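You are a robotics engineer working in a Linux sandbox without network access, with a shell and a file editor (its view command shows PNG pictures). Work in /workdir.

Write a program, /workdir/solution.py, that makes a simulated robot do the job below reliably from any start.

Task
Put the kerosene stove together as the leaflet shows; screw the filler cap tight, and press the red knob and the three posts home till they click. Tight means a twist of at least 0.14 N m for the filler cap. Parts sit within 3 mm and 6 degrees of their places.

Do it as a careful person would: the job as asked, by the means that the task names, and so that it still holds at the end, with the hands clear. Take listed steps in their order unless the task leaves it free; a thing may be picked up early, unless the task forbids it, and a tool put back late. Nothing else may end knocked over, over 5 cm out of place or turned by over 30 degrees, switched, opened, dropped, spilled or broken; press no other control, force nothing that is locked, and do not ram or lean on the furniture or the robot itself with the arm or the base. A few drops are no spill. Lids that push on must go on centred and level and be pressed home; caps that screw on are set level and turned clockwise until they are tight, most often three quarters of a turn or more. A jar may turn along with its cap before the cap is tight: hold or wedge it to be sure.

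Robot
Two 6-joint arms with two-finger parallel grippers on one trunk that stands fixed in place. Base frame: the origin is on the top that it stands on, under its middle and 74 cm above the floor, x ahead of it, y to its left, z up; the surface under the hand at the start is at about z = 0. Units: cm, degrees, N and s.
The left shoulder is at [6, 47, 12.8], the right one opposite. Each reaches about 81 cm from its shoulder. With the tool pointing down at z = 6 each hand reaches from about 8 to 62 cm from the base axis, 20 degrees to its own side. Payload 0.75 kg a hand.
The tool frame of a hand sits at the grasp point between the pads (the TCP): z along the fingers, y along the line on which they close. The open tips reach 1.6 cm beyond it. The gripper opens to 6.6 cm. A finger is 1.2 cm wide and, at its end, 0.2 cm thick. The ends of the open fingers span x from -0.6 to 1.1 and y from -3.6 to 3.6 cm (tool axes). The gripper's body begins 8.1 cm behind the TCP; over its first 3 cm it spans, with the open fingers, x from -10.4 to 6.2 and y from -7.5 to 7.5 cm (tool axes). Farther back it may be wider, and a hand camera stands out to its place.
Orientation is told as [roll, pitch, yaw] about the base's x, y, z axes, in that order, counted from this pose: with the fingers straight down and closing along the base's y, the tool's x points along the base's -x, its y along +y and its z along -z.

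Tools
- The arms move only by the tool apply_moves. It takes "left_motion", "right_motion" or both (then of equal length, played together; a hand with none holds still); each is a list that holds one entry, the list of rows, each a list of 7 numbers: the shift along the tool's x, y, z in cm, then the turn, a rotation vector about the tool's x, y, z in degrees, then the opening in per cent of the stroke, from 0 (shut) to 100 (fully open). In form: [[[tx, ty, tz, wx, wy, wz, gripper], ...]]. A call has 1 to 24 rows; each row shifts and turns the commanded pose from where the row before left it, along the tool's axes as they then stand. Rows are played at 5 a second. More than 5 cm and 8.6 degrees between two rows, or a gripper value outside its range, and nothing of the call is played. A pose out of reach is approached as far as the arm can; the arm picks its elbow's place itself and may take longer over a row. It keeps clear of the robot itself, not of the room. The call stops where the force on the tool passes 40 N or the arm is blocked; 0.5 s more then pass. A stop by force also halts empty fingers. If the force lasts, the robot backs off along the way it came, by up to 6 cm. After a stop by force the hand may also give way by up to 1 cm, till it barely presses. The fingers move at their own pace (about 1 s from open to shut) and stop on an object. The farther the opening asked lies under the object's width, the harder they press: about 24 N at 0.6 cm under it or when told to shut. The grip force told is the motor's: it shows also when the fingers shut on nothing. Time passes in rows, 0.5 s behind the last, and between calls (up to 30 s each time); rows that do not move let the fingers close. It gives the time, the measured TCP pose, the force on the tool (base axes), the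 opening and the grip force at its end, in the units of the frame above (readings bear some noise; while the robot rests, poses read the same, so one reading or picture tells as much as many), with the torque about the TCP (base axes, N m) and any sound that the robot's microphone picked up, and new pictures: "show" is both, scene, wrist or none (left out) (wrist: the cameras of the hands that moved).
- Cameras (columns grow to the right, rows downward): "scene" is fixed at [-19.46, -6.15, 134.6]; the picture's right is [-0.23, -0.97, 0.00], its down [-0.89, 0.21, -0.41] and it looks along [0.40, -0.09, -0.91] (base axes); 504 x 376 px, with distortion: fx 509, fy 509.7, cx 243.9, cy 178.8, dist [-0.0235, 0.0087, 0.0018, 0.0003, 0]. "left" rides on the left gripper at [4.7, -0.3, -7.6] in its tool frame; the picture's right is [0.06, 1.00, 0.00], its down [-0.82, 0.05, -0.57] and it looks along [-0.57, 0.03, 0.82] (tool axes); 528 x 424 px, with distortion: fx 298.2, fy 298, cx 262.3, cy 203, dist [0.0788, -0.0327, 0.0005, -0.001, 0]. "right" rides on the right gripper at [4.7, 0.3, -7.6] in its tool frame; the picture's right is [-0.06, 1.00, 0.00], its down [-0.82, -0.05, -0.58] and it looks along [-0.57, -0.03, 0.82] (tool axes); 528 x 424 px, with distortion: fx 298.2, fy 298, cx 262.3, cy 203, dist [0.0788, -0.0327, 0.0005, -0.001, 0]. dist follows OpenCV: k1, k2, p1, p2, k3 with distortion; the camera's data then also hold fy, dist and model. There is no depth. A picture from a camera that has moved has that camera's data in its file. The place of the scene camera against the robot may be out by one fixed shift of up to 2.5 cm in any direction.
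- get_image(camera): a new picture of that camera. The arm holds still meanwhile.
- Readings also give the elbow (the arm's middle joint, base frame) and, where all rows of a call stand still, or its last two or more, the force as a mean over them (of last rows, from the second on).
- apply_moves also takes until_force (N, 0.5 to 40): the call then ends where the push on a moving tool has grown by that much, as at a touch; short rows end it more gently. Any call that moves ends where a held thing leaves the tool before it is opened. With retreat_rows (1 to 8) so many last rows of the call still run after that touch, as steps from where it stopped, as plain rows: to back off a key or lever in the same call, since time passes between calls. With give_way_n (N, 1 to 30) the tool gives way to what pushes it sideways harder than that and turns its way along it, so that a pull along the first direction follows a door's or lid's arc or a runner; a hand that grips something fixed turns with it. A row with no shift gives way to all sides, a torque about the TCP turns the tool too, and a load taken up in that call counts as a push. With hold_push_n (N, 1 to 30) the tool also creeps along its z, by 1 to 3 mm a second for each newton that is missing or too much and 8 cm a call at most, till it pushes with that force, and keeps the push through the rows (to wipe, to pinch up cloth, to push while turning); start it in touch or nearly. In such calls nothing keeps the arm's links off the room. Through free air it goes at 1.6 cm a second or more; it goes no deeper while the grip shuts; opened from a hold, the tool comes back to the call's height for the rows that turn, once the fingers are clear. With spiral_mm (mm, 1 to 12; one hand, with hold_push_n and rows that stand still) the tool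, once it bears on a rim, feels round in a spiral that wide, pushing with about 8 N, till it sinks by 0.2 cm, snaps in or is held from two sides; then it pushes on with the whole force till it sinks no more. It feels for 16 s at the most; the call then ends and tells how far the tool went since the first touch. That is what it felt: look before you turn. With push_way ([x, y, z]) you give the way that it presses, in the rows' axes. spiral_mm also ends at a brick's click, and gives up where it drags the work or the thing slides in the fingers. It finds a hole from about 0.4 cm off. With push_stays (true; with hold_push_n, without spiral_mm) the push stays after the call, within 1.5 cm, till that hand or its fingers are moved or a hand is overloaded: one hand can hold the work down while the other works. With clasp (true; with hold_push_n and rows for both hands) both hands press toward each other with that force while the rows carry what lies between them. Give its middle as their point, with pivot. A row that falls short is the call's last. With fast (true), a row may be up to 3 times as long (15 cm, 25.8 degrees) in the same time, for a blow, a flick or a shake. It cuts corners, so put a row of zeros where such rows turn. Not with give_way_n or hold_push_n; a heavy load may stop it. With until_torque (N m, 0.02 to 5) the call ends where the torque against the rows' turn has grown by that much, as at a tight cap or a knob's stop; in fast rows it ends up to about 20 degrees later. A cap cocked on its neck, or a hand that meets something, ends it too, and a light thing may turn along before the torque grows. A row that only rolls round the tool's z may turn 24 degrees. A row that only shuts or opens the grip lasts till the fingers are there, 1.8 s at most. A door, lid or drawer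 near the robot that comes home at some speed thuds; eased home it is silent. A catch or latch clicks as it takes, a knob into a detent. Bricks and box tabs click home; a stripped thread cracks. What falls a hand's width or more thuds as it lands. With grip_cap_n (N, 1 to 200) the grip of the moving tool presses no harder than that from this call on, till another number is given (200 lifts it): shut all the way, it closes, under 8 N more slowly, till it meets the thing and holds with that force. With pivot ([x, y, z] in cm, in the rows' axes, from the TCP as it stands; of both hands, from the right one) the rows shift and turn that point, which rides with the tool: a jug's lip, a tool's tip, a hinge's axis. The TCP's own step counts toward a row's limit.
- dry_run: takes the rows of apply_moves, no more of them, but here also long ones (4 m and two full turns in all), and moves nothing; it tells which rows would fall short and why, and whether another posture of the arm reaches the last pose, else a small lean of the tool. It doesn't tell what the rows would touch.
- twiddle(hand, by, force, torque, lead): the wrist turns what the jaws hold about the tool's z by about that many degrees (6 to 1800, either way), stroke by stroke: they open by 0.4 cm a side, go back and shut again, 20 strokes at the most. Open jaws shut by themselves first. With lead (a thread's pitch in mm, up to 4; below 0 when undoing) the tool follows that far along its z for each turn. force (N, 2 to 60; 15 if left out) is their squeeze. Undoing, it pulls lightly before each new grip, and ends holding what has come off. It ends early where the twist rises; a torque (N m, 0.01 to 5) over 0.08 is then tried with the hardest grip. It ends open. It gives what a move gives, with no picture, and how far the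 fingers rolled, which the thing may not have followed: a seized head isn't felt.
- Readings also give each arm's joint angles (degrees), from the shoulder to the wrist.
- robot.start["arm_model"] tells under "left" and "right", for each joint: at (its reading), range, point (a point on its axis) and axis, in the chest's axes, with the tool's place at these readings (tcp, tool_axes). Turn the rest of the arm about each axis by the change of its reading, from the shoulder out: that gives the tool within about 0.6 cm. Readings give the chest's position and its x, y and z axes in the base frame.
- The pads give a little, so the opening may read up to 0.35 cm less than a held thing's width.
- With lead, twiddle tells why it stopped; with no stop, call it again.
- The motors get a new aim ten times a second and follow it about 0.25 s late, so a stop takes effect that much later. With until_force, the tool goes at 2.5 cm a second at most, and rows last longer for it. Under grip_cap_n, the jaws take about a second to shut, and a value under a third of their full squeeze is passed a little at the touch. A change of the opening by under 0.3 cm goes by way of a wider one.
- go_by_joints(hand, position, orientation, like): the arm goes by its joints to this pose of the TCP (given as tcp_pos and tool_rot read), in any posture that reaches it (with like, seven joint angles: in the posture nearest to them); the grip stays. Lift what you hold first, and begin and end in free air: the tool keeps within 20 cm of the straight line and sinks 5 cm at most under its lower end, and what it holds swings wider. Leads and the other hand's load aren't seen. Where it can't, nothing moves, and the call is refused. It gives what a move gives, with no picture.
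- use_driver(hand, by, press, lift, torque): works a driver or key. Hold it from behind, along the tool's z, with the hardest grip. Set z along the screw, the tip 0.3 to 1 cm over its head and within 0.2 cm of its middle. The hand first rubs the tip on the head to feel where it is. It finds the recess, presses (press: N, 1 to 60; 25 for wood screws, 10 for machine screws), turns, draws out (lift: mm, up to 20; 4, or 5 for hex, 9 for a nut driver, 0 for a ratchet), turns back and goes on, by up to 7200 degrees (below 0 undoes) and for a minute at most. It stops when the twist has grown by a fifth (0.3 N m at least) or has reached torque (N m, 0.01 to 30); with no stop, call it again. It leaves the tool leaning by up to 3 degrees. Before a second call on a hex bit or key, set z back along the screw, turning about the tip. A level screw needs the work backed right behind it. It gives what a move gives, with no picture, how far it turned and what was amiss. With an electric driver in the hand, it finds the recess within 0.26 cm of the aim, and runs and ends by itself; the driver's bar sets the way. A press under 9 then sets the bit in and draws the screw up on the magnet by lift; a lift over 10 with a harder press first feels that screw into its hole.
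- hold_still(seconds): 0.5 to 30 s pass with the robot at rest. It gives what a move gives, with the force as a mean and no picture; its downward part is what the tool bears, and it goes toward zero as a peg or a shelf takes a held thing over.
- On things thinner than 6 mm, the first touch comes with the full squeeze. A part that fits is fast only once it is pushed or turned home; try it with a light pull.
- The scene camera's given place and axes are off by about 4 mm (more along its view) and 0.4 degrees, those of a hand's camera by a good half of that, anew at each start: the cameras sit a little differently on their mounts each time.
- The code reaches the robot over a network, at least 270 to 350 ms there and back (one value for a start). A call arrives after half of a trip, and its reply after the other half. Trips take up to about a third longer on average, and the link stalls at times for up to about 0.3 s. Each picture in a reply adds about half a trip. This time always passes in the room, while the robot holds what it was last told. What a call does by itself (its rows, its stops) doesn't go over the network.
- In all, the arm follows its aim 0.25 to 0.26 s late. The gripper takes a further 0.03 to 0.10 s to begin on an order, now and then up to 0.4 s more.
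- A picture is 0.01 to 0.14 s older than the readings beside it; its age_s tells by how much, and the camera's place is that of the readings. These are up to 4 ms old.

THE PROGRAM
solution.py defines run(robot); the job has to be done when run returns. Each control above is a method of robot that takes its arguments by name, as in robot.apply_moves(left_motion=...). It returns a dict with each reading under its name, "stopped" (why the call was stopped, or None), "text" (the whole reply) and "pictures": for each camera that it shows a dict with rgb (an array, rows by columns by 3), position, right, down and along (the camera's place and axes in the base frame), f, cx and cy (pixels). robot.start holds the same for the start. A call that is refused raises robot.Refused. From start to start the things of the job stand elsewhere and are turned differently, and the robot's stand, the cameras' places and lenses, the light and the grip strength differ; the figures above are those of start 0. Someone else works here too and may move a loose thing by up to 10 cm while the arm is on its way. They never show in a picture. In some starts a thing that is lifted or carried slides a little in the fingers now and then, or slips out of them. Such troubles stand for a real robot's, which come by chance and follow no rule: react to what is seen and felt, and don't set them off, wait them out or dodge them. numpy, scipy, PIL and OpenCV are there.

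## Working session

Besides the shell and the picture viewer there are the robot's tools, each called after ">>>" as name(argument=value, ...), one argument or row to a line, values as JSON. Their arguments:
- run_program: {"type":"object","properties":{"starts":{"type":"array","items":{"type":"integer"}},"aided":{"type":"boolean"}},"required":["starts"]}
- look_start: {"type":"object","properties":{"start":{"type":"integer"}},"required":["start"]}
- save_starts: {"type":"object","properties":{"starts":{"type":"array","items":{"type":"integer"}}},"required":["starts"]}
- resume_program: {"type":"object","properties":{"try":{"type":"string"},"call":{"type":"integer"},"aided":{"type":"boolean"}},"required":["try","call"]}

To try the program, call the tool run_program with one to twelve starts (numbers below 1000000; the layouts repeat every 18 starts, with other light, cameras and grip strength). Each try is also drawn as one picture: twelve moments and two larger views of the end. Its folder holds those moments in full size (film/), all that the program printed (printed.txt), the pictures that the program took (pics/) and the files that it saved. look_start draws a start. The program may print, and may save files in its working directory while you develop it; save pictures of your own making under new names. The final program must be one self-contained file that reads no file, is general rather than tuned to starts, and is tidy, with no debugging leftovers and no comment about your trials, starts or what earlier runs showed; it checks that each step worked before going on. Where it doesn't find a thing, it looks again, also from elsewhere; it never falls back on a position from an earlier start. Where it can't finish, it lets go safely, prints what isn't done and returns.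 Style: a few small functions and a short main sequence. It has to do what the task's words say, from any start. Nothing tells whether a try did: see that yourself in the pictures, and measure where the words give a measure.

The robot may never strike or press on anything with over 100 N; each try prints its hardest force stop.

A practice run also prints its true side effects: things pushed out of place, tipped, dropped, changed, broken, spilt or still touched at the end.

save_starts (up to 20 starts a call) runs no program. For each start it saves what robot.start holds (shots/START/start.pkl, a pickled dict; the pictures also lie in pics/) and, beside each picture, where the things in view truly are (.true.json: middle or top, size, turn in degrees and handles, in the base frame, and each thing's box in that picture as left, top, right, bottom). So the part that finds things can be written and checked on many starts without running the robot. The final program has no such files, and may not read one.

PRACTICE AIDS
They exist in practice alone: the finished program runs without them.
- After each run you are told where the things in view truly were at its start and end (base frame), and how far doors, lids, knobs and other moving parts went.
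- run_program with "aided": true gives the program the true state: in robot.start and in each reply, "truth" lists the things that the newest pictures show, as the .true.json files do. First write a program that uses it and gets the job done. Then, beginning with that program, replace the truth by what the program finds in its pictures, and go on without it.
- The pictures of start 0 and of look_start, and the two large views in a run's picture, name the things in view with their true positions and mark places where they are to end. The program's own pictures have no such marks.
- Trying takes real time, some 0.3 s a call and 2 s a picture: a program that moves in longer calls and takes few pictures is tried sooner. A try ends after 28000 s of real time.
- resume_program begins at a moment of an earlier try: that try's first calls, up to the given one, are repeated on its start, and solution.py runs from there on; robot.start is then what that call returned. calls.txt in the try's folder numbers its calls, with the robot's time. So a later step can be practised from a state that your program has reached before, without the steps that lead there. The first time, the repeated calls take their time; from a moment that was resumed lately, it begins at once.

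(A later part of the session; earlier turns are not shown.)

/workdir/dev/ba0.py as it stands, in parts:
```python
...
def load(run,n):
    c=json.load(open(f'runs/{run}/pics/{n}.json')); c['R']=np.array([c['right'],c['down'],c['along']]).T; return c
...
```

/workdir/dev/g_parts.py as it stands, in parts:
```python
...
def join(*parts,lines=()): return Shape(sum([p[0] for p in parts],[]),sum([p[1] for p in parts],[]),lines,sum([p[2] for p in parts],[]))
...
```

View /workdir/v/a.png

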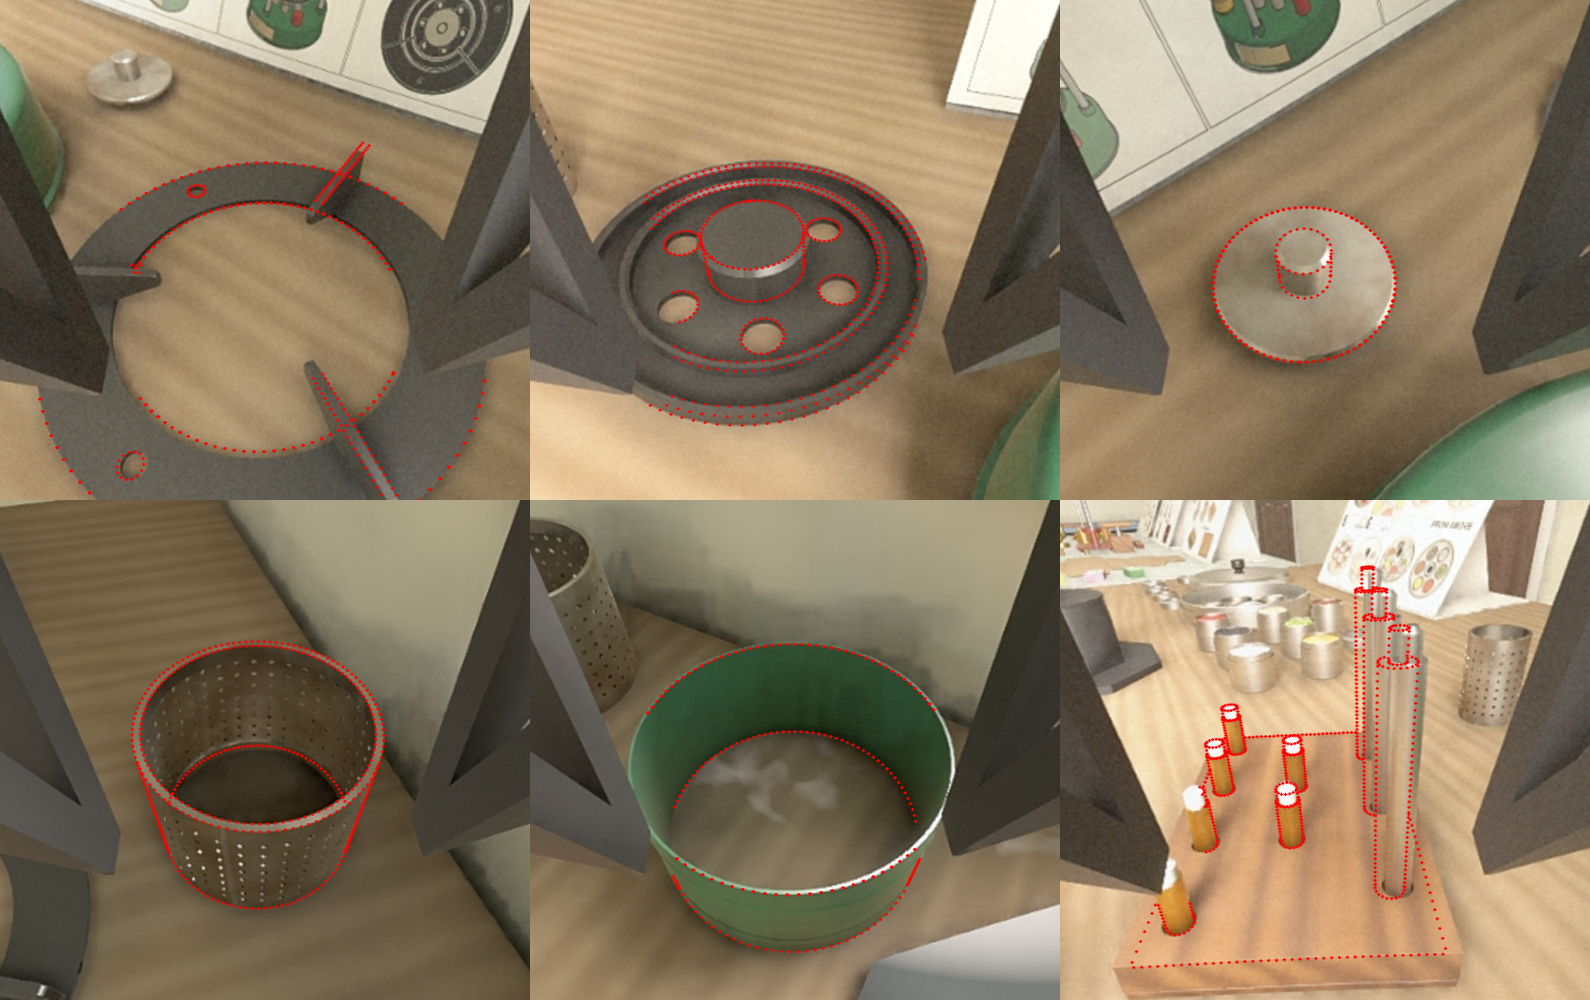

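```bash
cd /workdir; wc -l dev/*.py; cat dev/vis.py
```

```text
   17 dev/an5.py
   23 dev/an5b.py
   13 dev/an5c.py
   29 dev/ba0.py
   32 dev/base0.py
   27 dev/e1.py
   34 dev/e2.py
   30 dev/e3.py
   21 dev/g2.py
   47 dev/g_parts.py
   20 dev/g_tank.py
   27 dev/kin.py
   17 dev/pnp5.py
   14 dev/shapes.py
    8 dev/t1.py
   40 dev/util.py
  123 dev/vis.py
  522 total
import numpy as np, cv2
from scipy.spatial.transform import Rotation

def turn(v):
    return Rotation.from_rotvec(v, degrees=True).as_matrix()
def pose(p=(0,0,0), R=None):
    T=np.eye(4); T[:3,3]=p
    if R is not None: T[:3,:3]=R
    return T
inv=np.linalg.inv
def apply(T,P): return np.asarray(P,float)@T[:3,:3].T+T[:3,3]
def step(x): return pose(x[:3],turn(x[3:]))
def gap(A,B):
    D=inv(A)@B
    return np.r_[D[:3,3],Rotation.from_matrix(D[:3,:3]).as_rotvec(degrees=True)]

class Shape:
    def __init__(s,rings=(),walls=(),lines=(),plates=()):
        s.rings,s.walls,s.lines,s.plates=list(rings),list(walls),list(lines),list(plates)
    def samples(s,eye,counts=None,pitch=0.3):
        P,D=[],[]; n_used=[]
        def cnt(n):
            n=counts[len(n_used)] if counts else int(n); n_used.append(n); return n
        for x,y,z,r in s.rings:
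            n=cnt(np.clip(2*np.pi*r/pitch,14,110)); a=np.arange(n)*2*np.pi/n
            P.append(np.c_[x+r*np.cos(a),y+r*np.sin(a),np.full(n,z)]); D.append(np.c_[-np.sin(a),np.cos(a),np.zeros(n)])
        segs=list(s.lines)
        for x,y,r,z0,z1 in s.walls:
            d=np.hypot(eye[0]-x,eye[1]-y); a=np.arctan2(eye[1]-y,eye[0]-x); b=np.arccos(min(r/d,1))
            for t in (a-b,a+b): segs.append(((x+r*np.cos(t),y+r*np.sin(t),z0),(x+r*np.cos(t),y+r*np.sin(t),z1)))
        for a,b in segs:
            a,b=np.array(a,float),np.array(b,float); L=np.linalg.norm(b-a); n=cnt(np.clip(L/pitch,2,40))
            P.append(a+np.outer((np.arange(n)+.5)/n,b-a)); D.append(np.tile((b-a)/L,(n,1)))
        return np.vstack(P),np.vstack(D),n_used
    def hides(s,P,eye):
        d=eye-P; hid=np.zeros(len(P),bool); a=(d[:,:2]**2).sum(1)+1e-9; L=np.linalg.norm(d,axis=1)
        for x,y,r,z0,z1 in s.walls:
            o=P[:,:2]-(x,y); b=(o*d[:,:2]).sum(1); disc=b*b-a*((o*o).sum(1)-(r-.02)**2); root=np.sqrt(np.maximum(disc,0))
            for t in ((-b-root)/a,(-b+root)/a):
                z=P[:,2]+t*d[:,2]; hid|=(disc>0)&(t*L>.08)&(t<1)&(z>z0-.01)&(z<z1)
        for x,y,z,r0,r1 in s.plates:
            t=(z-P[:,2])/d[:,2]; r=np.hypot(P[:,0]+t*d[:,0]-x,P[:,1]+t*d[:,1]-y)
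            hid|=(t*L>.05)&(t<1)&(r>r0)&(r<r1)
        return hid

class View:
    def __init__(s,pic,T=None):
        s.rgb=pic['rgb']; s.h,s.w=s.rgb.shape[:2]
        s.f=np.array([pic['f'],pic['fy']]); s.c=np.array([pic['cx'],pic['cy']]); s.dist=np.array(pic['dist'],float)
        s.read=pose(pic['position'],Rotation.from_matrix(np.array([pic['right'],pic['down'],pic['along']]).T).as_matrix())
        s.T=s.read if T is None else T
        im=cv2.GaussianBlur(np.log(s.rgb.astype(np.float32)+25),(0,0),0.9)
        s.gx=cv2.Sobel(im,-1,1,0,scale=1/8); s.gy=cv2.Sobel(im,-1,0,1,scale=1/8)
        s.free=np.ones((s.h,s.w),bool)
    def pixels(s,C):
        z=np.maximum(C[...,2],.5); x,y=np.clip(C[...,0]/z,-1.3,1.3),np.clip(C[...,1]/z,-1.3,1.3); r2=x*x+y*y
        k1,k2,p1,p2,k3=s.dist; k=1+r2*(k1+r2*(k2+r2*k3))
        return np.stack([x*k+2*p1*x*y+p2*(r2+2*x*x),y*k+p1*(r2+2*y*y)+2*p2*x*y],-1)*s.f+s.c
    def clear(s,uv):
        u,v=np.rint(uv[...,0]).astype(int),np.rint(uv[...,1]).astype(int)
        return (u>2)&(v>2)&(u<s.w-3)&(v<s.h-3)&s.free[np.clip(v,0,s.h-1),np.clip(u,0,s.w-1)]
    def normals(s,M,P,D):
        uv=s.pixels(apply(M,P)); t=s.pixels(apply(M,P+.01*D))-uv; t/=np.linalg.norm(t,axis=-1,keepdims=True)+1e-9
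        return uv,t[...,::-1]*[1,-1]
    def strength(s,uv,n):
        m=uv.astype(np.float32); gx,gy=(cv2.remap(g,m[...,0],m[...,1],cv2.INTER_LINEAR) for g in (s.gx,s.gy))
        a=((gx*n[...,:1]+gy*n[...,1:])**2).sum(-1); b=((gx*n[...,1:]-gy*n[...,:1])**2).sum(-1)
        return np.sqrt(np.maximum(a-2*b,0))
    def nearest_edges(s,uv,n,reach):
        d=np.arange(-np.ceil(2.5*reach)-1,np.ceil(2.5*reach)+1.1,.5)
        e=s.strength(uv[:,None]+d[None,:,None]*n[:,None],n[:,None])
        peak=(e[:,1:-1]>e[:,:-2])&(e[:,1:-1]>=e[:,2:]); q=e[:,1:-1]/(e[:,1:-1]+.04)
        k=np.argmax(peak*q*np.exp(-.5*(d[1:-1]/reach)**2),1); i=np.arange(len(k))
        l,c,r=e[i,k],e[i,k+1],e[i,k+2]; off=d[k+1]+.25*(l-r)/np.minimum(l-2*c+r,-1e-9)*peak[i,k]
        return off,q[i,k]*peak[i,k]

def visible(view,shape,M,pitch=.3):
    eye=inv(M)[:3,3]; P,D,c=shape.samples(eye,pitch=pitch)
    ok=~shape.hides(P,eye)&view.clear(view.pixels(apply(M,P)))
    return P,D,c,ok

def fit(view,shape,M0,sig,reaches=(6,4,3,2,1.5,1,1),M=None):
    M=M0 if M is None else M
    for reach in reaches:
        P,D,_,ok=visible(view,shape,M); P,D=P[ok],D[ok]
        uv,n=view.normals(M,P,D); off,q=view.nearest_edges(uv,n,reach)
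        J=np.stack([((view.pixels(apply(M@step(e*.01),P))-uv)*n).sum(1)*100 for e in np.eye(6)],1)
        x=np.zeros(6); g=gap(M0,M); W=np.diag(1/np.array(sig,float)**2)
        for _ in range(3):
            w=q/(1+((off-J@x)/(.6*reach))**2)**2/4
            H=J.T@(J*w[:,None]); x=np.linalg.solve(H+W,J.T@(w*off)-W@g)
        M=M@step(x)
    return M,np.mean(q*np.exp(-.5*(off/1.)**2)),H

def draw(view,items,scale=2,gamma=.7,color=None):
    im=cv2.resize((255*(view.rgb[...,::-1]/255.)**gamma).astype(np.uint8),None,fx=scale,fy=scale,interpolation=cv2.INTER_CUBIC)
    for k,(shape,M) in enumerate(items):
        P,D,_,ok=visible(view,shape,M,.2)
        for u,v in view.pixels(apply(M,P[ok])): cv2.circle(im,(int(((u+.5)*scale-.5)*16),int(((v+.5)*scale-.5)*16)),14,[(0,0,255),(255,0,255),(255,255,0),(0,255,255)][k%4],-1,cv2.LINE_AA,4)
    return np.ascontiguousarray(im[::-1,::-1])

def edge_maps(view,spread):
    key=('maps',spread)
    if key not in view.__dict__:
        out=[]
        for a in np.arange(12)*np.pi/12:
            c,s=np.float32(np.cos(a)),np.float32(np.sin(a))
            e=np.sqrt(np.maximum(((view.gx*c+view.gy*s)**2-2*(view.gx*s-view.gy*c)**2).sum(-1),0))
            e=e/(e+.04)
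            if spread: e=cv2.GaussianBlur(cv2.dilate(e,np.ones((2*spread+1,)*2,np.uint8)),(0,0),.6*spread)
            out.append(e)
        view.__dict__[key]=np.array(out)
    return view.__dict__[key]

def scores(view,shape,M,shifts,spread=1):
    eye=inv(M)[:3,3]; P,D,_=shape.samples(eye,pitch=.5); ok=~shape.hides(P,eye); P,D=P[ok],D[ok]
    _,n=view.normals(M,P,D); k=np.rint(np.arctan2(n[:,1],n[:,0])*12/np.pi).astype(int)%12
    uv=view.pixels((apply(M,P)[None]+(shifts@M[:3,:3].T)[:,None]).astype(np.float32)); ok=view.clear(uv)
    u,v=np.clip(np.rint(uv[...,0]).astype(int),0,view.w-1),np.clip(np.rint(uv[...,1]).astype(int),0,view.h-1)
    e=edge_maps(view,spread)[k[None],v,u]*ok
    return (e.sum(1)+.25*.2*len(P))/(ok.sum(1)+.2*len(P))
def grid(r,d):
    a=np.arange(-round(r/d),round(r/d)+1)*d; x,y=np.meshgrid(a,a); return np.c_[x.ravel(),y.ravel(),0*x.ravel()]
```

```bash
cd /workdir; cat dev/kin.py dev/base0.py dev/util.py dev/shapes.py
```

```text
from vis import *
R0=np.diag([-1.,1,-1])
def rot(r,p,y): return Rotation.from_euler('xyz',[r,p,y],degrees=True).as_matrix()@R0
J6=[0,1,3,4,5,6]
def rodr(a,t):
    K=np.array([[0,-a[2],a[1]],[a[2],0,-a[0]],[-a[1],a[0],0]]); return np.eye(3)+np.sin(t)*K+(1-np.cos(t))*K@K
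class Chain:
    def __init__(s,start,side):
        m=start['arm_model'][side]; c=np.array(start['chest position'])
        s.at=np.array(m['at'])[J6]; s.range=np.array(m['range'])[J6]; s.pt=np.array(m['point'])[J6]+c
        s.ax=np.array(m['axis'])[J6]; s.ax/=np.linalg.norm(s.ax,axis=1)[:,None]
        s.T0=pose(np.array(m['tcp'])+c,Rotation.from_matrix(np.array(m['tool_axes']).T).as_matrix())
    def fk(s,q,full=False):
        T=np.eye(4); pts=[];axs=[]
        for p,a,d in zip(s.pt,s.ax,np.radians(q-s.at)):
            pts.append(apply(T,p)); axs.append(T[:3,:3]@a); R=rodr(a,d); T=T@pose(p-R@p,R)
        T=T@s.T0
        return (T,np.array(pts),np.array(axs)) if full else T
    def jac(s,q):
        T,p,a=s.fk(q,True); return T,np.vstack([np.cross(a,T[:3,3]-p).T*np.pi/180,a.T])
    def ik(s,T,q):
        q=np.array(q,float)
        for _ in range(30):
            A,J=s.jac(q); e=np.r_[T[:3,3]-A[:3,3],Rotation.from_matrix(T[:3,:3]@A[:3,:3].T).as_rotvec(degrees=True)]
            if np.abs(e).max()<1e-4: break
            d=np.linalg.solve(J.T@J+1e-5*np.eye(6),J.T@e); q+=d*min(1,20/np.abs(d).max())
        return q
import numpy as np, pickle, os, time, cv2
from scipy.spatial.transform import Rotation as Rot
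R0=np.diag([-1.,1,-1])
def rot(r,p,y): return Rot.from_euler('xyz',[r,p,y],degrees=True).as_matrix()@R0
def rpy(R): return Rot.from_matrix(R@R0).as_euler('xyz',degrees=True)
LOG=[]
class Arm:
    def __init__(s,robot,side):
        s.robot=robot; s.side=side; s.r=robot.start; s.p,s.R=s.meas(); s.g=100
    def meas(s): return np.array(s.r[s.side+'_tcp_pos']),rot(*s.r[s.side+'_tool_rot'])
    def rows(s,p,R,g,step,ang):
        rv=Rot.from_matrix(s.R.T@R).as_rotvec()
        n=int(max(1,np.ceil(np.linalg.norm(p-s.p)/step),np.ceil(np.degrees(np.linalg.norm(rv))/ang)))
        out=[];Rc=s.R.copy()
        for i in range(n):
            out.append([*(Rc.T@(p-s.p)/n),*np.degrees(rv/n),g]); Rc=Rc@Rot.from_rotvec(rv/n).as_matrix()
        return [[float(x) for x in r] for r in out]
    def go(s,p=None,R=None,g=None,step=3.0,ang=7.0,still=0,show='none',**kw):
        p=s.p if p is None else np.array(p,float); R=s.R if R is None else R
        if g is not None: s.g=g
        rows=s.rows(p,R,s.g,step,ang)+[[0,0,0,0,0,0,s.g]]*still
        for i in range(0,len(rows),24):
            last=i+24>=len(rows)
            s.r=s.robot.apply_moves(**{s.side+'_motion':[rows[i:i+24]]},show=show if last else 'none',**kw)
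            if s.r['stopped']: print('STOPPED',s.r['stopped']); break
        s.p,s.R=p,R
        mp,mR=s.meas()
        print(s.side,'t',s.r['clock'],'cmd',p.round(2),rpy(R).round(1),'err',(mp-p).round(2),np.degrees(Rot.from_matrix(mR@R.T).as_rotvec()).round(1),'F',s.r[s.side+'_force'],'w',s.r[s.side+'_width'],'q',s.r[s.side+'_joint angles'])
        LOG.append(dict(side=s.side,cmd=(p,R,s.g),r=s.r))
        return s.r
def dump():
    pickle.dump(LOG,open('log.pkl','wb'))
import sys; sys.path.insert(0,'/workdir/dev')
from vis import *
import pickle, json
np.set_printoptions(precision=2,suppress=True,linewidth=200)
FL=np.array([(0,0),(85,0),(167,258),(164,292),(0,252)]); FR=np.array([(527,0),(428,0),(359,250),(367,280),(527,232)])
def views(run,side='right'):
    out=[]
    for l in pickle.load(open(f'/workdir/runs/{run}/log.pkl','rb')):
        r=l['r']
        if side in r.get('pictures',{}) and l['side']==side:
            v=View(r['pictures'][side]); v.r=r; v.cmd=l['cmd']
            m=np.zeros((v.h,v.w),np.uint8)
            for F in (FL,FR): cv2.fillPoly(m,[(np.array([527,423])-F).astype(np.int32)],1)
            v.free=cv2.dilate(m,np.ones((31,31),np.uint8))==0
            out.append(v)
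    return out
def mont(ims,n,f):
    h=max(i.shape[0] for i in ims); w=max(i.shape[1] for i in ims)
    ims=[cv2.copyMakeBorder(i,0,h-i.shape[0],0,w-i.shape[1],0) for i in ims]
    while len(ims)%n: ims.append(ims[0]*0)
    cv2.imwrite(f,np.vstack([np.hstack(ims[i:i+n]) for i in range(0,len(ims),n)]))
def polar(r,a): return r*np.cos(np.radians(a)),r*np.sin(np.radians(a))
from scipy.optimize import least_squares
def bundle(make,g,vs,Ms,fixed=(),reaches=(2,1.5,1,1,1)):
    keys=[k for k in g if k not in fixed]; g=dict(g); g0=dict(g); Ms=list(Ms); nk=len(keys)
    for reach in reaches:
        N=nk+6*len(vs); H=np.zeros((N,N)); b=np.zeros(N); sc=[]
        for i,(v,M) in enumerate(zip(vs,Ms)):
            sh=make(g); P,D,c,ok=visible(v,sh,M,.2); eye=inv(M)[:3,3]
            uv,n=v.normals(M,P[ok],D[ok]); off,q=v.nearest_edges(uv,n,reach)
            J=np.zeros((ok.sum(),N))
            for j,k in enumerate(keys):
                P2=make({**g,k:g[k]+.01}).samples(eye,c)[0][ok]; J[:,j]=((v.pixels(apply(M,P2))-uv)*n).sum(1)*100
            for j,e in enumerate(np.eye(6)): J[:,nk+6*i+j]=((v.pixels(apply(M@step(e*.01),P[ok]))-uv)*n).sum(1)*100
            w=q/(1+(off/(.6*reach))**2)**2; H+=J.T@(J*w[:,None]); b+=J.T@(w*off); sc.append(np.mean(q*np.exp(-.5*off**2)))
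        x=np.linalg.solve(H+np.eye(N)*np.r_[np.full(nk,10.),np.tile([1,1,1,.3,.3,.3],len(vs))],b)
        for j,k in enumerate(keys): g[k]+=x[j]
        Ms=[M@step(x[nk+6*i:nk+6*i+6]) for i,M in enumerate(Ms)]
    print({k:round(float(x),3) for k,x in g.items()},np.array(sc))
    return g,Ms
from util import *
def tank():
    R=[];W=[];L=[]
    def cyl(x,y,r,z0,z1): R.extend([(x,y,z0,r),(x,y,z1,r)]); W.append((x,y,r,z0,z1)); L.append((x,y,z1,0,r-.05))
    for a in range(30,390,60):
        x,y=polar(3.4,a); cyl(x,y,.95,5,6.8); R.append((x,y,6.65,.63)); L[-1]=(x,y,6.6,0,.95)
    for a in (60,180,300):
        x,y=polar(8.1,a); cyl(x,y,.98,5,6.2); R.append((x,y,6.05,.62)); L[-1]=(x,y,6.0,0,.98)
    cyl(0,0,1.41,5,8.53)
    x,y=polar(7.9,120); cyl(x,y,.99,5.2,6.25); R[-2]=(x,y,5.02,1.24)
    x,y=polar(7.9,-120); cyl(x,y,.8,5,5.38); cyl(x,y,.28,5.38,6.36)
    R+=[(0,0,4.95,9.62),(0,0,.5,9.85)]; W+=[(0,0,9.62,0,4.95)]; L+=[(0,0,4.9,0,9.6)]
    return Shape(R,W,plates=L)
TANK=tank()
```

```bash
cd /workdir; cat dev/g_parts.py dev/g2.py dev/pnp5.py dev/an5c.py dev/e3.py; ls start0/pics shots/0 shots/0/pics; ls runs
```

```text
from shapes import *; from kin import *
def calibrated(run,seed,idx):
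    st=pickle.load(open(f'/workdir/shots/{seed}/start.pkl','rb')); ch=Chain(st,'right'); vs=views(run)
    Xs=[inv(pose(v.r['right_tcp_pos'],rot(*v.r['right_tool_rot'])))@v.read for v in vs]; X=Xs[0]@step(np.mean([gap(Xs[0],x) for x in Xs],0))
    for v in vs: v.q=ch.ik(v.read@inv(X),np.array(v.r['right_joint angles'])[J6])
    To=pose([33,-18,0]); obs=[]
    for v in idx(vs):
        M0=inv(v.read)@To; best=(0,); G=grid(3,.2)
        for yaw in (-4,0,4):
            Mi=M0@step([0,0,0,0,0,yaw]); sc=scores(v,TANK,Mi,G,2)
            M,s,H=fit(v,TANK,M0,[2,2,1.5,4,4,4],(5,4,3,2,1.5,1,1),Mi@pose(G[sc.argmax()]))
            if s>best[0]: best=(s,M,H)
        obs.append((v.read,v.r,best[1]))
    cam=lambda x,q: ch.fk(q+x[:6])@step(x[6:12])@X
    qs=[ch.ik(rd@inv(X),np.array(r['right_joint angles'])[J6]) for rd,r,M in obs]
    sig=np.r_[[1.5]*6,[.3]*3,[2]*3]
    s=least_squares(lambda y:np.r_[np.ravel([gap(To@inv(o[2]),cam(y*sig,q))/[.04,.04,.04,.15,.15,.15] for o,q in zip(obs,qs)]),y],np.zeros(12),loss='soft_l1')
    for v in vs: v.T=cam(s.x*sig,v.q)
    return vs
def cyl(x,y,r,z0,z1,solid=True): return [(x,y,z0,r),(x,y,z1,r)],[(x,y,r,z0,z1)],[(x,y,z1,0,r-.03)] if solid else []
def join(*parts,lines=()): return Shape(sum([p[0] for p in parts],[]),sum([p[1] for p in parts],[]),lines,sum([p[2] for p in parts],[]))
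def ring(g):
    L=[]
    for a in (0,120,240):
        R=turn([0,0,a])
        for s in (-g['t'],g['t']):
            pts=[(g['f0b'],s,g['h']),(g['f0'],s,g['fz0']),(g['f1'],s,g['fz']),(g['f1b'],s,g['h'])]
            L+=[(R@pts[1],R@pts[2])]
        L+=[(R@(g['f1'],0,g['fz']),R@(g['f1b'],0,g['h']))][:0]
    return join(cyl(0,0,g['R'],0,g['h'],False),cyl(0,0,g['r'],0,g['h'],False),([(*polar(8.1,a),g['h'],g['hr']) for a in (60,180,300)],[],[(0,0,g['h'],g['r'],g['R'])]),lines=L)
def plate(g): return join(cyl(0,0,g['R'],0,g['h'],False),cyl(0,0,g['b'],g['f'],g['bz']),([(0,0,g['h'],g['Ri']),(0,0,g['rz'],g['r1']),(0,0,g['rz'],g['r2'])]+[(*polar(3.4,a),g['f'],g['hr']) for a in range(30,390,60)],[],[(0,0,g['f'],0,g['R'])]))
def spreader(g): return join(cyl(0,0,g['R'],g['z0'],g['z1']),cyl(0,0,g['r'],g['z1'],g['z2']))
def tube(g): return join(cyl(0,0,g['R'],0,g['h'],False),([(0,0,g['h'],g['r'])],[],[]))
def solid(g): return join(cyl(0,0,g['R'],0,g['h']))
RT=[(-4.5,y) for y in (-7.5,-2.5,2.5,7.5)]+[(0,-2.5),(0,2.5)]; RP=[(4.5,y) for y in (-6,0,6)]
def rack(g):
    c=[(g['x0'],-g['y']),(g['x1'],-g['y']),(g['x1'],g['y']),(g['x0'],g['y'])]
    L=[((*c[i],g['h']),(*c[i-1],g['h'])) for i in range(4)]
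    P=[]
    for (x,y) in RT: x=g['tx'] if x else g['tm']; P+=[cyl(x,y,g['tr'],g['h'],g['tz']),cyl(x,y,g['wr'],g['tz'],g['wz'])]
    for x,y in RP: P+=[cyl(x,y,g['pr'],g['h'],g['pz']),cyl(x,y,g['nr'],g['pz'],g['nz'])]
    return join(*P,lines=L)
if __name__=='__main__':
    vs=calibrated('004_start4',4,lambda vs:vs[13:21])
    pickle.dump([(v.r['pictures']['right'],v.T,v.free) for v in vs],open('v4.pkl','wb'))
    vs=calibrated('004_start9',9,lambda vs:views('003_start9')[1:9])
    pickle.dump([(v.r['pictures']['right'],v.T,v.free) for v in vs],open('v9.pkl','wb'))
from g_parts import *
def ld(f):
    out=[]
    for p,T,fr in pickle.load(open(f,'rb')): v=View(p,T); v.free=fr; out.append(v)
    return out
V4,V9=ld('v4.pkl'),ld('v9.pkl'); ims=[]
def do(name,make,g,fixed,items,reaches=(4,3,3,2,2,1.5,1,1,1)):
    vs=[v for v,*_ in items]
    Ms=[]
    for v,x,y,a in items:
        M=inv(v.T)@pose([x,y,0],turn([0,0,a])); G=grid(.8,.1); M1=M@pose(G[scores(v,make(g),M,G,1).argmax()])
        Ms.append(fit(v,make(g),M,[.3,.3,.1,.3,.3,.3],(3,2,1.5),M1)[0]); print(gap(M,Ms[-1])[:3],end=' ')
    print(); print(name,end=' '); g,Ms=bundle(make,g,vs,Ms,fixed,reaches)
    for i in (0,-1)[-1:]: ims.append(draw(vs[i],[(make(g),Ms[i])],1.5)[60:560,130:660])
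do('ring',ring,dict(R=9.5,r=6.3,h=.35,hr=.5,t=.2,f0=4.8,f0b=6,fz0=2.4,f1=9.6,f1b=9.5,fz=2.4),('R','f0','f1','f0b','f1b','fz'),[(V9[i],39.5,-40,0) for i in (5,6,7,8)][::-1]+[(V4[i],38.7,-39.4,0) for i in (5,8,7,6)])
do('plate',plate,dict(R=6.45,Ri=6.15,h=.9,b=1.9,f=.4,bz=2,r1=4.7,r2=4.95,rz=.8,hr=.7),('R',),[(V4[i],39.6,.9,1) for i in (23,24)])
do('spreader',spreader,dict(R=2.8,z0=.7,z1=1.,r=.7,z2=2.35),('R',),[(V4[i],48.4,-22.3,0) for i in (21,22)])
do('wide',tube,dict(R=4.6,r=4.3,h=7.2),('R',),[(V4[i],43.5,-58.7,0) for i in (0,1,2)]+[(V9[i],39.9,-57.9,0) for i in (2,1,0)])
do('shield',tube,dict(R=6.,r=5.85,h=6),('h',),[(V4[i],27.3,-56.7,0) for i in (3,4)]+[(V9[i],22.1,-55.6,0) for i in (3,4)])
do('rack',rack,dict(x0=-6,x1=6.5,y=9,h=2,tx=-4.5,tm=0,tr=.6,tz=4.7,wr=.5,wz=5.5,pr=.6,pz=12.6,nr=.35,nz=13.7),(),[(V4[i],22.8-4.5*np.cos(np.radians(25)),3.5+4.5*np.sin(np.radians(25)),-25) for i in (25,26)])
mont(ims,3,'/workdir/v/a.png')
from shapes import *; from kin import *
import glob
out={}
for run in ['005_start1','005_start7','005_start13','005_start15','005_start22','005_start27']:
    L=pickle.load(open(f'/workdir/runs/{run}/log.pkl','rb')); st=L[0]['start']
    t=[t for t in st['truth'] if t['name']=='stove tank'][0]; To=pose([*t['centre'][:2],0],turn([0,0,t['yaw']+90]))
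    res=[]
    for v in views(run):
        M0=inv(v.read)@To; best=(0,)
        G=grid(3,.2)
        for yaw in (-4,0,4):
            Mi=M0@step([0,0,0,0,0,yaw]); sc=scores(v,TANK,Mi,G,2); 
            M,s,H=fit(v,TANK,M0,[2,2,1.5,4,4,4],(5,4,3,2,1.5,1,1),Mi@pose(G[sc.argmax()]))
            if s>best[0]: best=(s,M,H)
        res.append(dict(s=best[0],M=best[1],H=best[2],read=v.read,r={k:x for k,x in v.r.items() if k!='pictures'},cmd=v.cmd))
    out[run]=(st,To,res); print(run,np.array([r['s'] for r in res]))
pickle.dump(out,open('pnp5.pkl','wb'))
from util import *; from kin import *
for run in ['005_start7','005_start1','005_start13','005_start15']:
    L=pickle.load(open(f'/workdir/runs/{run}/log.pkl','rb')); st=L[0]['start']; ch=Chain(st,'right')
    QC=[];QM=[]
    for l in L[2:]:
        r=l['r']; q=np.array(r['right_joint angles'])[J6]
        QC.append(ch.ik(pose(l['cmd'][0],l['cmd'][1]),q)); QM.append(ch.ik(pose(r['right_tcp_pos'],rot(*r['right_tool_rot'])),q))
    QC,QM=np.array(QC),np.array(QM); dC=np.diff(QC,axis=0); dM=np.diff(QM,axis=0); lag=(QM-QC)[1:]
    if run=='005_start7':
        for i in range(46): print('dcmd',dC[i],'dmeas',dM[i],'lag',lag[i], round(L[i+3]['r']['clock']-L[i+2]['r']['clock'],1))
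    for name,sl in (('small',slice(0,77)),('large',slice(77,None))):
        up=[lag[sl][dM[sl][:,j]>.25,j] for j in range(6)]; dn=[lag[sl][dM[sl][:,j]<-.25,j] for j in range(6)]
        print(run,name,'bias',np.array([(u.mean()+d.mean())/2 for u,d in zip(up,dn)]),'half',np.array([(d.mean()-u.mean())/2 for u,d in zip(up,dn)]),'sd',np.array([(u.std()+d.std())/2 for u,d in zip(up,dn)]))
def run(robot):
    T={}
    for t in robot.start['truth']: T.setdefault(t['name'],[]).append(np.array(t['centre']))
    a=Arm(robot,'right'); ch=Chain(robot.start,'right'); c=T['stove tank'][0]*[1,1,0]
    rng=np.random.default_rng(1)
    LOG.append(dict(side='x',start=robot.start,r={}))
    t=time.time()
    try:
        a.go([39,-47,27])
        p=c+[0,0,24]
        a.r=robot.go_by_joints(hand='right',position=list(p),orientation=[0,0,40]); a.p,a.R=p,rot(0,0,40)
        print(a.r['text'][:900])
        a.go(still=2)
        a.go(c+[0,0,16])
        q=ch.ik(pose(a.p,a.R),np.array(a.r['right_joint angles'])[J6])
        def goq(q,**kw):
            A=ch.fk(q); a.go(A[:3,3],A[:3,:3],**kw)
        for d in [2]+[-.25]*12+[.25]*12+[-2]:
            q=q+d*np.array([1,1,-1,1,1,1]); goq(q)
        q0=q.copy()
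        for i in range(50):
            q=q+np.clip((q0-q)*.2+rng.normal(size=6)*rng.choice([.3,.7,1.5]),-3,3); goq(q,still=int(rng.choice([0,2])))
        for i in range(36):
            yaw=rng.uniform(-40,130); R=Rot.from_euler('z',yaw,degrees=True).as_matrix()@rot(rng.uniform(-15,15),rng.uniform(-25,15),0)
            d=rng.uniform(16,28); along=R@np.array([-.57,0,.82]); cam=c+[*rng.uniform(-2,2,2),6]-d*along+2*(R@[-.82,0,-.57])
            p=cam-R@np.array([4.7,0,-7.6]); p[2]=max(p[2],14)
            a.go(p,R,show='wrist',step=4,ang=8,still=int(rng.choice([0,1])))
            if 'short by' in a.r['text']: print('SHORT'); break
        print('real',time.time()-t)
    finally: dump()
shots/0:
pics
start.pkl

shots/0/pics:
000_left.json
000_left.png
000_left.true.json
000_right.json
000_right.png
000_right.true.json
000_scene.json
000_scene.png
000_scene.true.json

start0/pics:
000_left.json
000_left.png
000_right.json
000_right.png
000_scene.json
000_scene.png
002_start9
003_start9
004_start4
004_start9
005_start1
005_start13
005_start15
005_start22
005_start27
005_start7
```

View /workdir/start0/pics/000_scene.png

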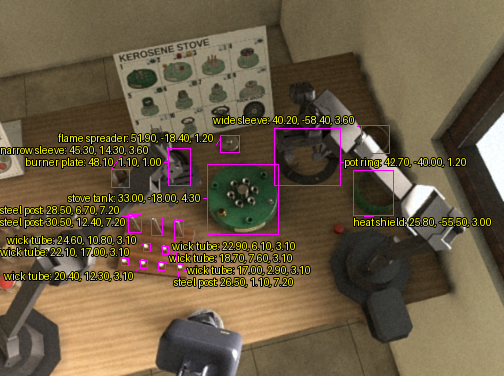

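```bash
cd /workdir; ls v | head -50; ls runs/004_start4/pics | head -80; cat mont.py; python3 - <<'E'
import pickle,json,numpy as np
for s in range(18):
    T={}
    for c in ('scene','right','left'):
        try: L=json.load(open(f'shots/{s}/pics/000_{c}.true.json'))
        except Exception as e: continue
        if isinstance(L,dict): L=L.get('things',L.get('truth'))
        for t in L: T.setdefault(t['name'],set()).add((t['centre'][0],t['centre'][1]))
    print(s,' '.join(f"{k.split()[0][:4]}{k.split()[-1][:2]}:{sorted(v)[0]}" for k,v in sorted(T.items()) if k not in('wick tube',)))
E
```

```text
a.png
b.png
c.png
m0.png
m1.png
m2.png
000_left.json
000_left.png
000_right.json
000_right.png
000_scene.json
000_scene.png
003_right.json
003_right.png
004_right.json
004_right.png
006_right.json
006_right.png
009_right.json
009_right.png
010_right.json
010_right.png
013_right.json
013_right.png
014_right.json
014_right.png
016_right.json
016_right.png
017_right.json
017_right.png
020_right.json
020_right.png
021_right.json
021_right.png
024_right.json
024_right.png
025_right.json
025_right.png
028_right.json
028_right.png
029_right.json
029_right.png
031_right.json
031_right.png
032_right.json
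032_right.png
034_right.json
034_right.png
035_right.json
035_right.png
037_right.json
037_right.png
038_right.json
038_right.png
043_right.json
043_right.png
044_right.json
044_right.png
047_right.json
047_right.png
048_right.json
048_right.png
051_right.json
051_right.png
052_right.json
052_right.png
055_right.json
055_right.png
057_right.json
057_right.png
058_right.json
058_right.png
059_right.json
059_right.png
061_right.json
061_right.png
063_left.json
063_left.png
065_left.json
065_left.png
067_left.json
067_left.png
069_left.json
069_left.png
070_left.json
070_left.png
import sys, cv2, numpy as np, os
# mont.py out scale ncols files...   (wrist pictures are turned upright)
out=sys.argv[1]; s=float(sys.argv[2]); n=int(sys.argv[3]); fs=sys.argv[4:]
ims=[]
for f in fs:
    im=cv2.imread(f)
    if f.endswith('_right.png') or f.endswith('_left.png'): im=im[::-1,::-1]
    im=cv2.resize(np.ascontiguousarray(im),None,fx=s,fy=s,interpolation=cv2.INTER_CUBIC if s>1 else cv2.INTER_AREA)
    g=float(os.environ.get('G',1))
    if g!=1: im=(255*(im/255.)**g).astype(np.uint8)
    cv2.putText(im,os.path.basename(f)[:-4],(3,14),0,0.5,(0,255,255),1); ims.append(im)
h=max(i.shape[0] for i in ims); w=max(i.shape[1] for i in ims)
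ims=[cv2.copyMakeBorder(i,0,h-i.shape[0],0,w-i.shape[1],0) for i in ims]
while len(ims)%n: ims.append(ims[0]*0)
cv2.imwrite(out,np.vstack([np.hstack(ims[i:i+n]) for i in range(0,len(ims),n)]))
0 burnpl:(48.1, 1.1) flamsp:(51.9, -18.4) heatsh:(25.8, -55.5) narrsl:(45.3, 14.3) potri:(42.7, -40.0) steepo:(26.5, 1.1) stovta:(33.0, -18.0) widesl:(40.2, -58.4)
1 burnpl:(42.6, -9.1) flamsp:(48.6, -32.9) heatsh:(20.3, -63.5) narrsl:(49.7, 3.8) potri:(37.4, -49.6) steepo:(25.0, 4.1) stovta:(33.0, -28.0) widesl:(49.2, -68.4)
2 burnpl:(40.1, -3.9) flamsp:(47.4, -20.0) heatsh:(20.8, -59.2) narrsl:(35.1, 7.4) potri:(39.5, -45.0) steepo:(19.8, -8.0) stovta:(32.2, -23.6) widesl:(53.5, -62.9)
3 burnpl:(45.2, 0.9) flamsp:(48.4, -14.0) heatsh:(21.7, -56.7) narrsl:(43.5, 14.3) potri:(41.5, -39.3) steepo:(32.7, -2.2) stovta:(33.0, -18.0) widesl:(42.3, -55.4)
4 burnpl:(39.6, 0.9) cardcu:(32.7, 39.2) cinncu:(40.7, 47.5) coricu:(32.3, 47.2) cupli:(41.0, 39.3) fillca:(18.6, -24.0) flamsp:(48.4, -22.3) heatsh:(27.3, -56.7) narrsl:(39.7, 13.3) potri:(38.7, -39.4) steepo:(20.2, -1.9) stovta:(33.0, -18.0) wickkn:(24.0, -31.4) widesl:(43.5, -58.7)
5 burnpl:(43.9, 1.3) flamsp:(49.3, -20.5) heatsh:(21.9, -56.8) narrsl:(44.7, 15.9) potri:(42.3, -40.8) steepo:(24.0, 0.6) stovta:(31.5, -18.6) widesl:(40.0, -57.9)
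6 burnpl:(42.1, -9.7) fillca:(14.6, -35.6) flamsp:(48.7, -25.8) heatsh:(20.7, -63.9) narrsl:(34.9, 6.4) potri:(40.9, -49.7) steepo:(26.7, -0.2) stovta:(33.0, -28.0) wickkn:(23.5, -51.6) widesl:(36.7, -67.1)
7 burnpl:(42.8, 0.9) flamsp:(49.4, -22.5) heatsh:(22.2, -54.9) narrsl:(40.6, 16.7) potri:(39.5, -40.0) steepo:(22.5, -0.8) stovta:(34.1, -18.3) widesl:(38.1, -57.5)
8 burnpl:(45.9, -4.4) flamsp:(49.6, -26.7) heatsh:(22.6, -56.0) narrsl:(42.1, 8.9) potri:(39.5, -45.0) steepo:(29.4, -3.0) stovta:(32.8, -23.7) widesl:(45.6, -61.5)
9 burnpl:(45.0, 0.3) cinncu:(40.7, 47.5) fillca:(18.7, -25.8) flamsp:(48.6, -23.6) heatsh:(22.1, -55.6) narrsl:(44.7, 14.7) potri:(39.5, -40.0) steepo:(30.9, -2.1) stovta:(33.0, -18.0) wickkn:(21.2, -38.2) widesl:(39.9, -57.9)
10 burnpl:(40.5, 1.3) flamsp:(48.8, -16.1) heatsh:(24.8, -54.5) narrsl:(43.8, 16.2) potri:(44.6, -40.3) steepo:(26.7, 2.1) stovta:(33.0, -18.0) widesl:(43.7, -58.9)
11 burnpl:(45.2, 0.9) flamsp:(48.8, -16.1) heatsh:(23.4, -56.5) narrsl:(42.5, 16.2) potri:(39.5, -40.0) steepo:(33.7, 8.9) stovta:(32.8, -18.6) widesl:(47.1, -58.4)
12 burnpl:(43.3, -10.0) chilcu:(24.0, 38.0) cinncu:(40.7, 37.5) coricu:(32.3, 37.2) fillca:(22.1, -45.6) flamsp:(50.0, -33.9) heatsh:(20.3, -63.4) narrsl:(37.9, 3.1) potri:(43.0, -50.3) rounbo:(33.5, 54.0) steepo:(22.0, -11.3) stovta:(33.0, -28.0) wickkn:(20.3, -52.0) widesl:(41.7, -68.2)
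13 burnpl:(44.7, -0.5) flamsp:(47.5, -22.9) heatsh:(24.3, -55.2) narrsl:(48.8, 11.2) potri:(42.0, -41.0) steepo:(22.0, -1.5) stovta:(32.5, -18.5) widesl:(46.1, -57.4)
14 burnpl:(46.6, 0.7) flamsp:(48.7, -22.4) heatsh:(21.8, -55.3) narrsl:(41.8, 12.9) potri:(39.5, -40.0) steepo:(34.1, -1.2) stovta:(33.0, -18.0) widesl:(47.1, -58.2)
15 burnpl:(43.8, 1.4) flamsp:(50.5, -20.8) heatsh:(27.9, -57.9) narrsl:(41.2, 12.5) potri:(37.8, -39.5) steepo:(28.2, -1.8) stovta:(33.0, -18.0) widesl:(55.7, -49.4)
16 burnpl:(47.6, 0.6) flamsp:(49.3, -14.2) heatsh:(21.1, -57.9) narrsl:(37.0, 16.3) potri:(39.5, -40.0) steepo:(22.0, -1.9) stovta:(33.0, -18.0) widesl:(53.6, -57.0)
17 burnpl:(44.7, 0.6) flamsp:(48.6, -25.4) heatsh:(22.3, -57.9) narrsl:(39.0, 12.3) potri:(39.5, -40.0) steepo:(18.2, 13.0) stovta:(32.7, -18.5) widesl:(43.5, -57.5)
```

```bash
cd /workdir; p=runs/004_start4/pics; G=0.7 python3 mont.py v/a.png 0.8 4 $p/003_right.png $p/009_right.png $p/014_right.png $p/020_right.png $p/021_right.png $p/025_right.png $p/029_right.png $p/035_right.png $p/043_right.png $p/047_right.png $p/051_right.png $p/052_right.png $p/057_right.png $p/061_right.png $p/065_left.png $p/069_left.png
```

```text
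(no output)
```

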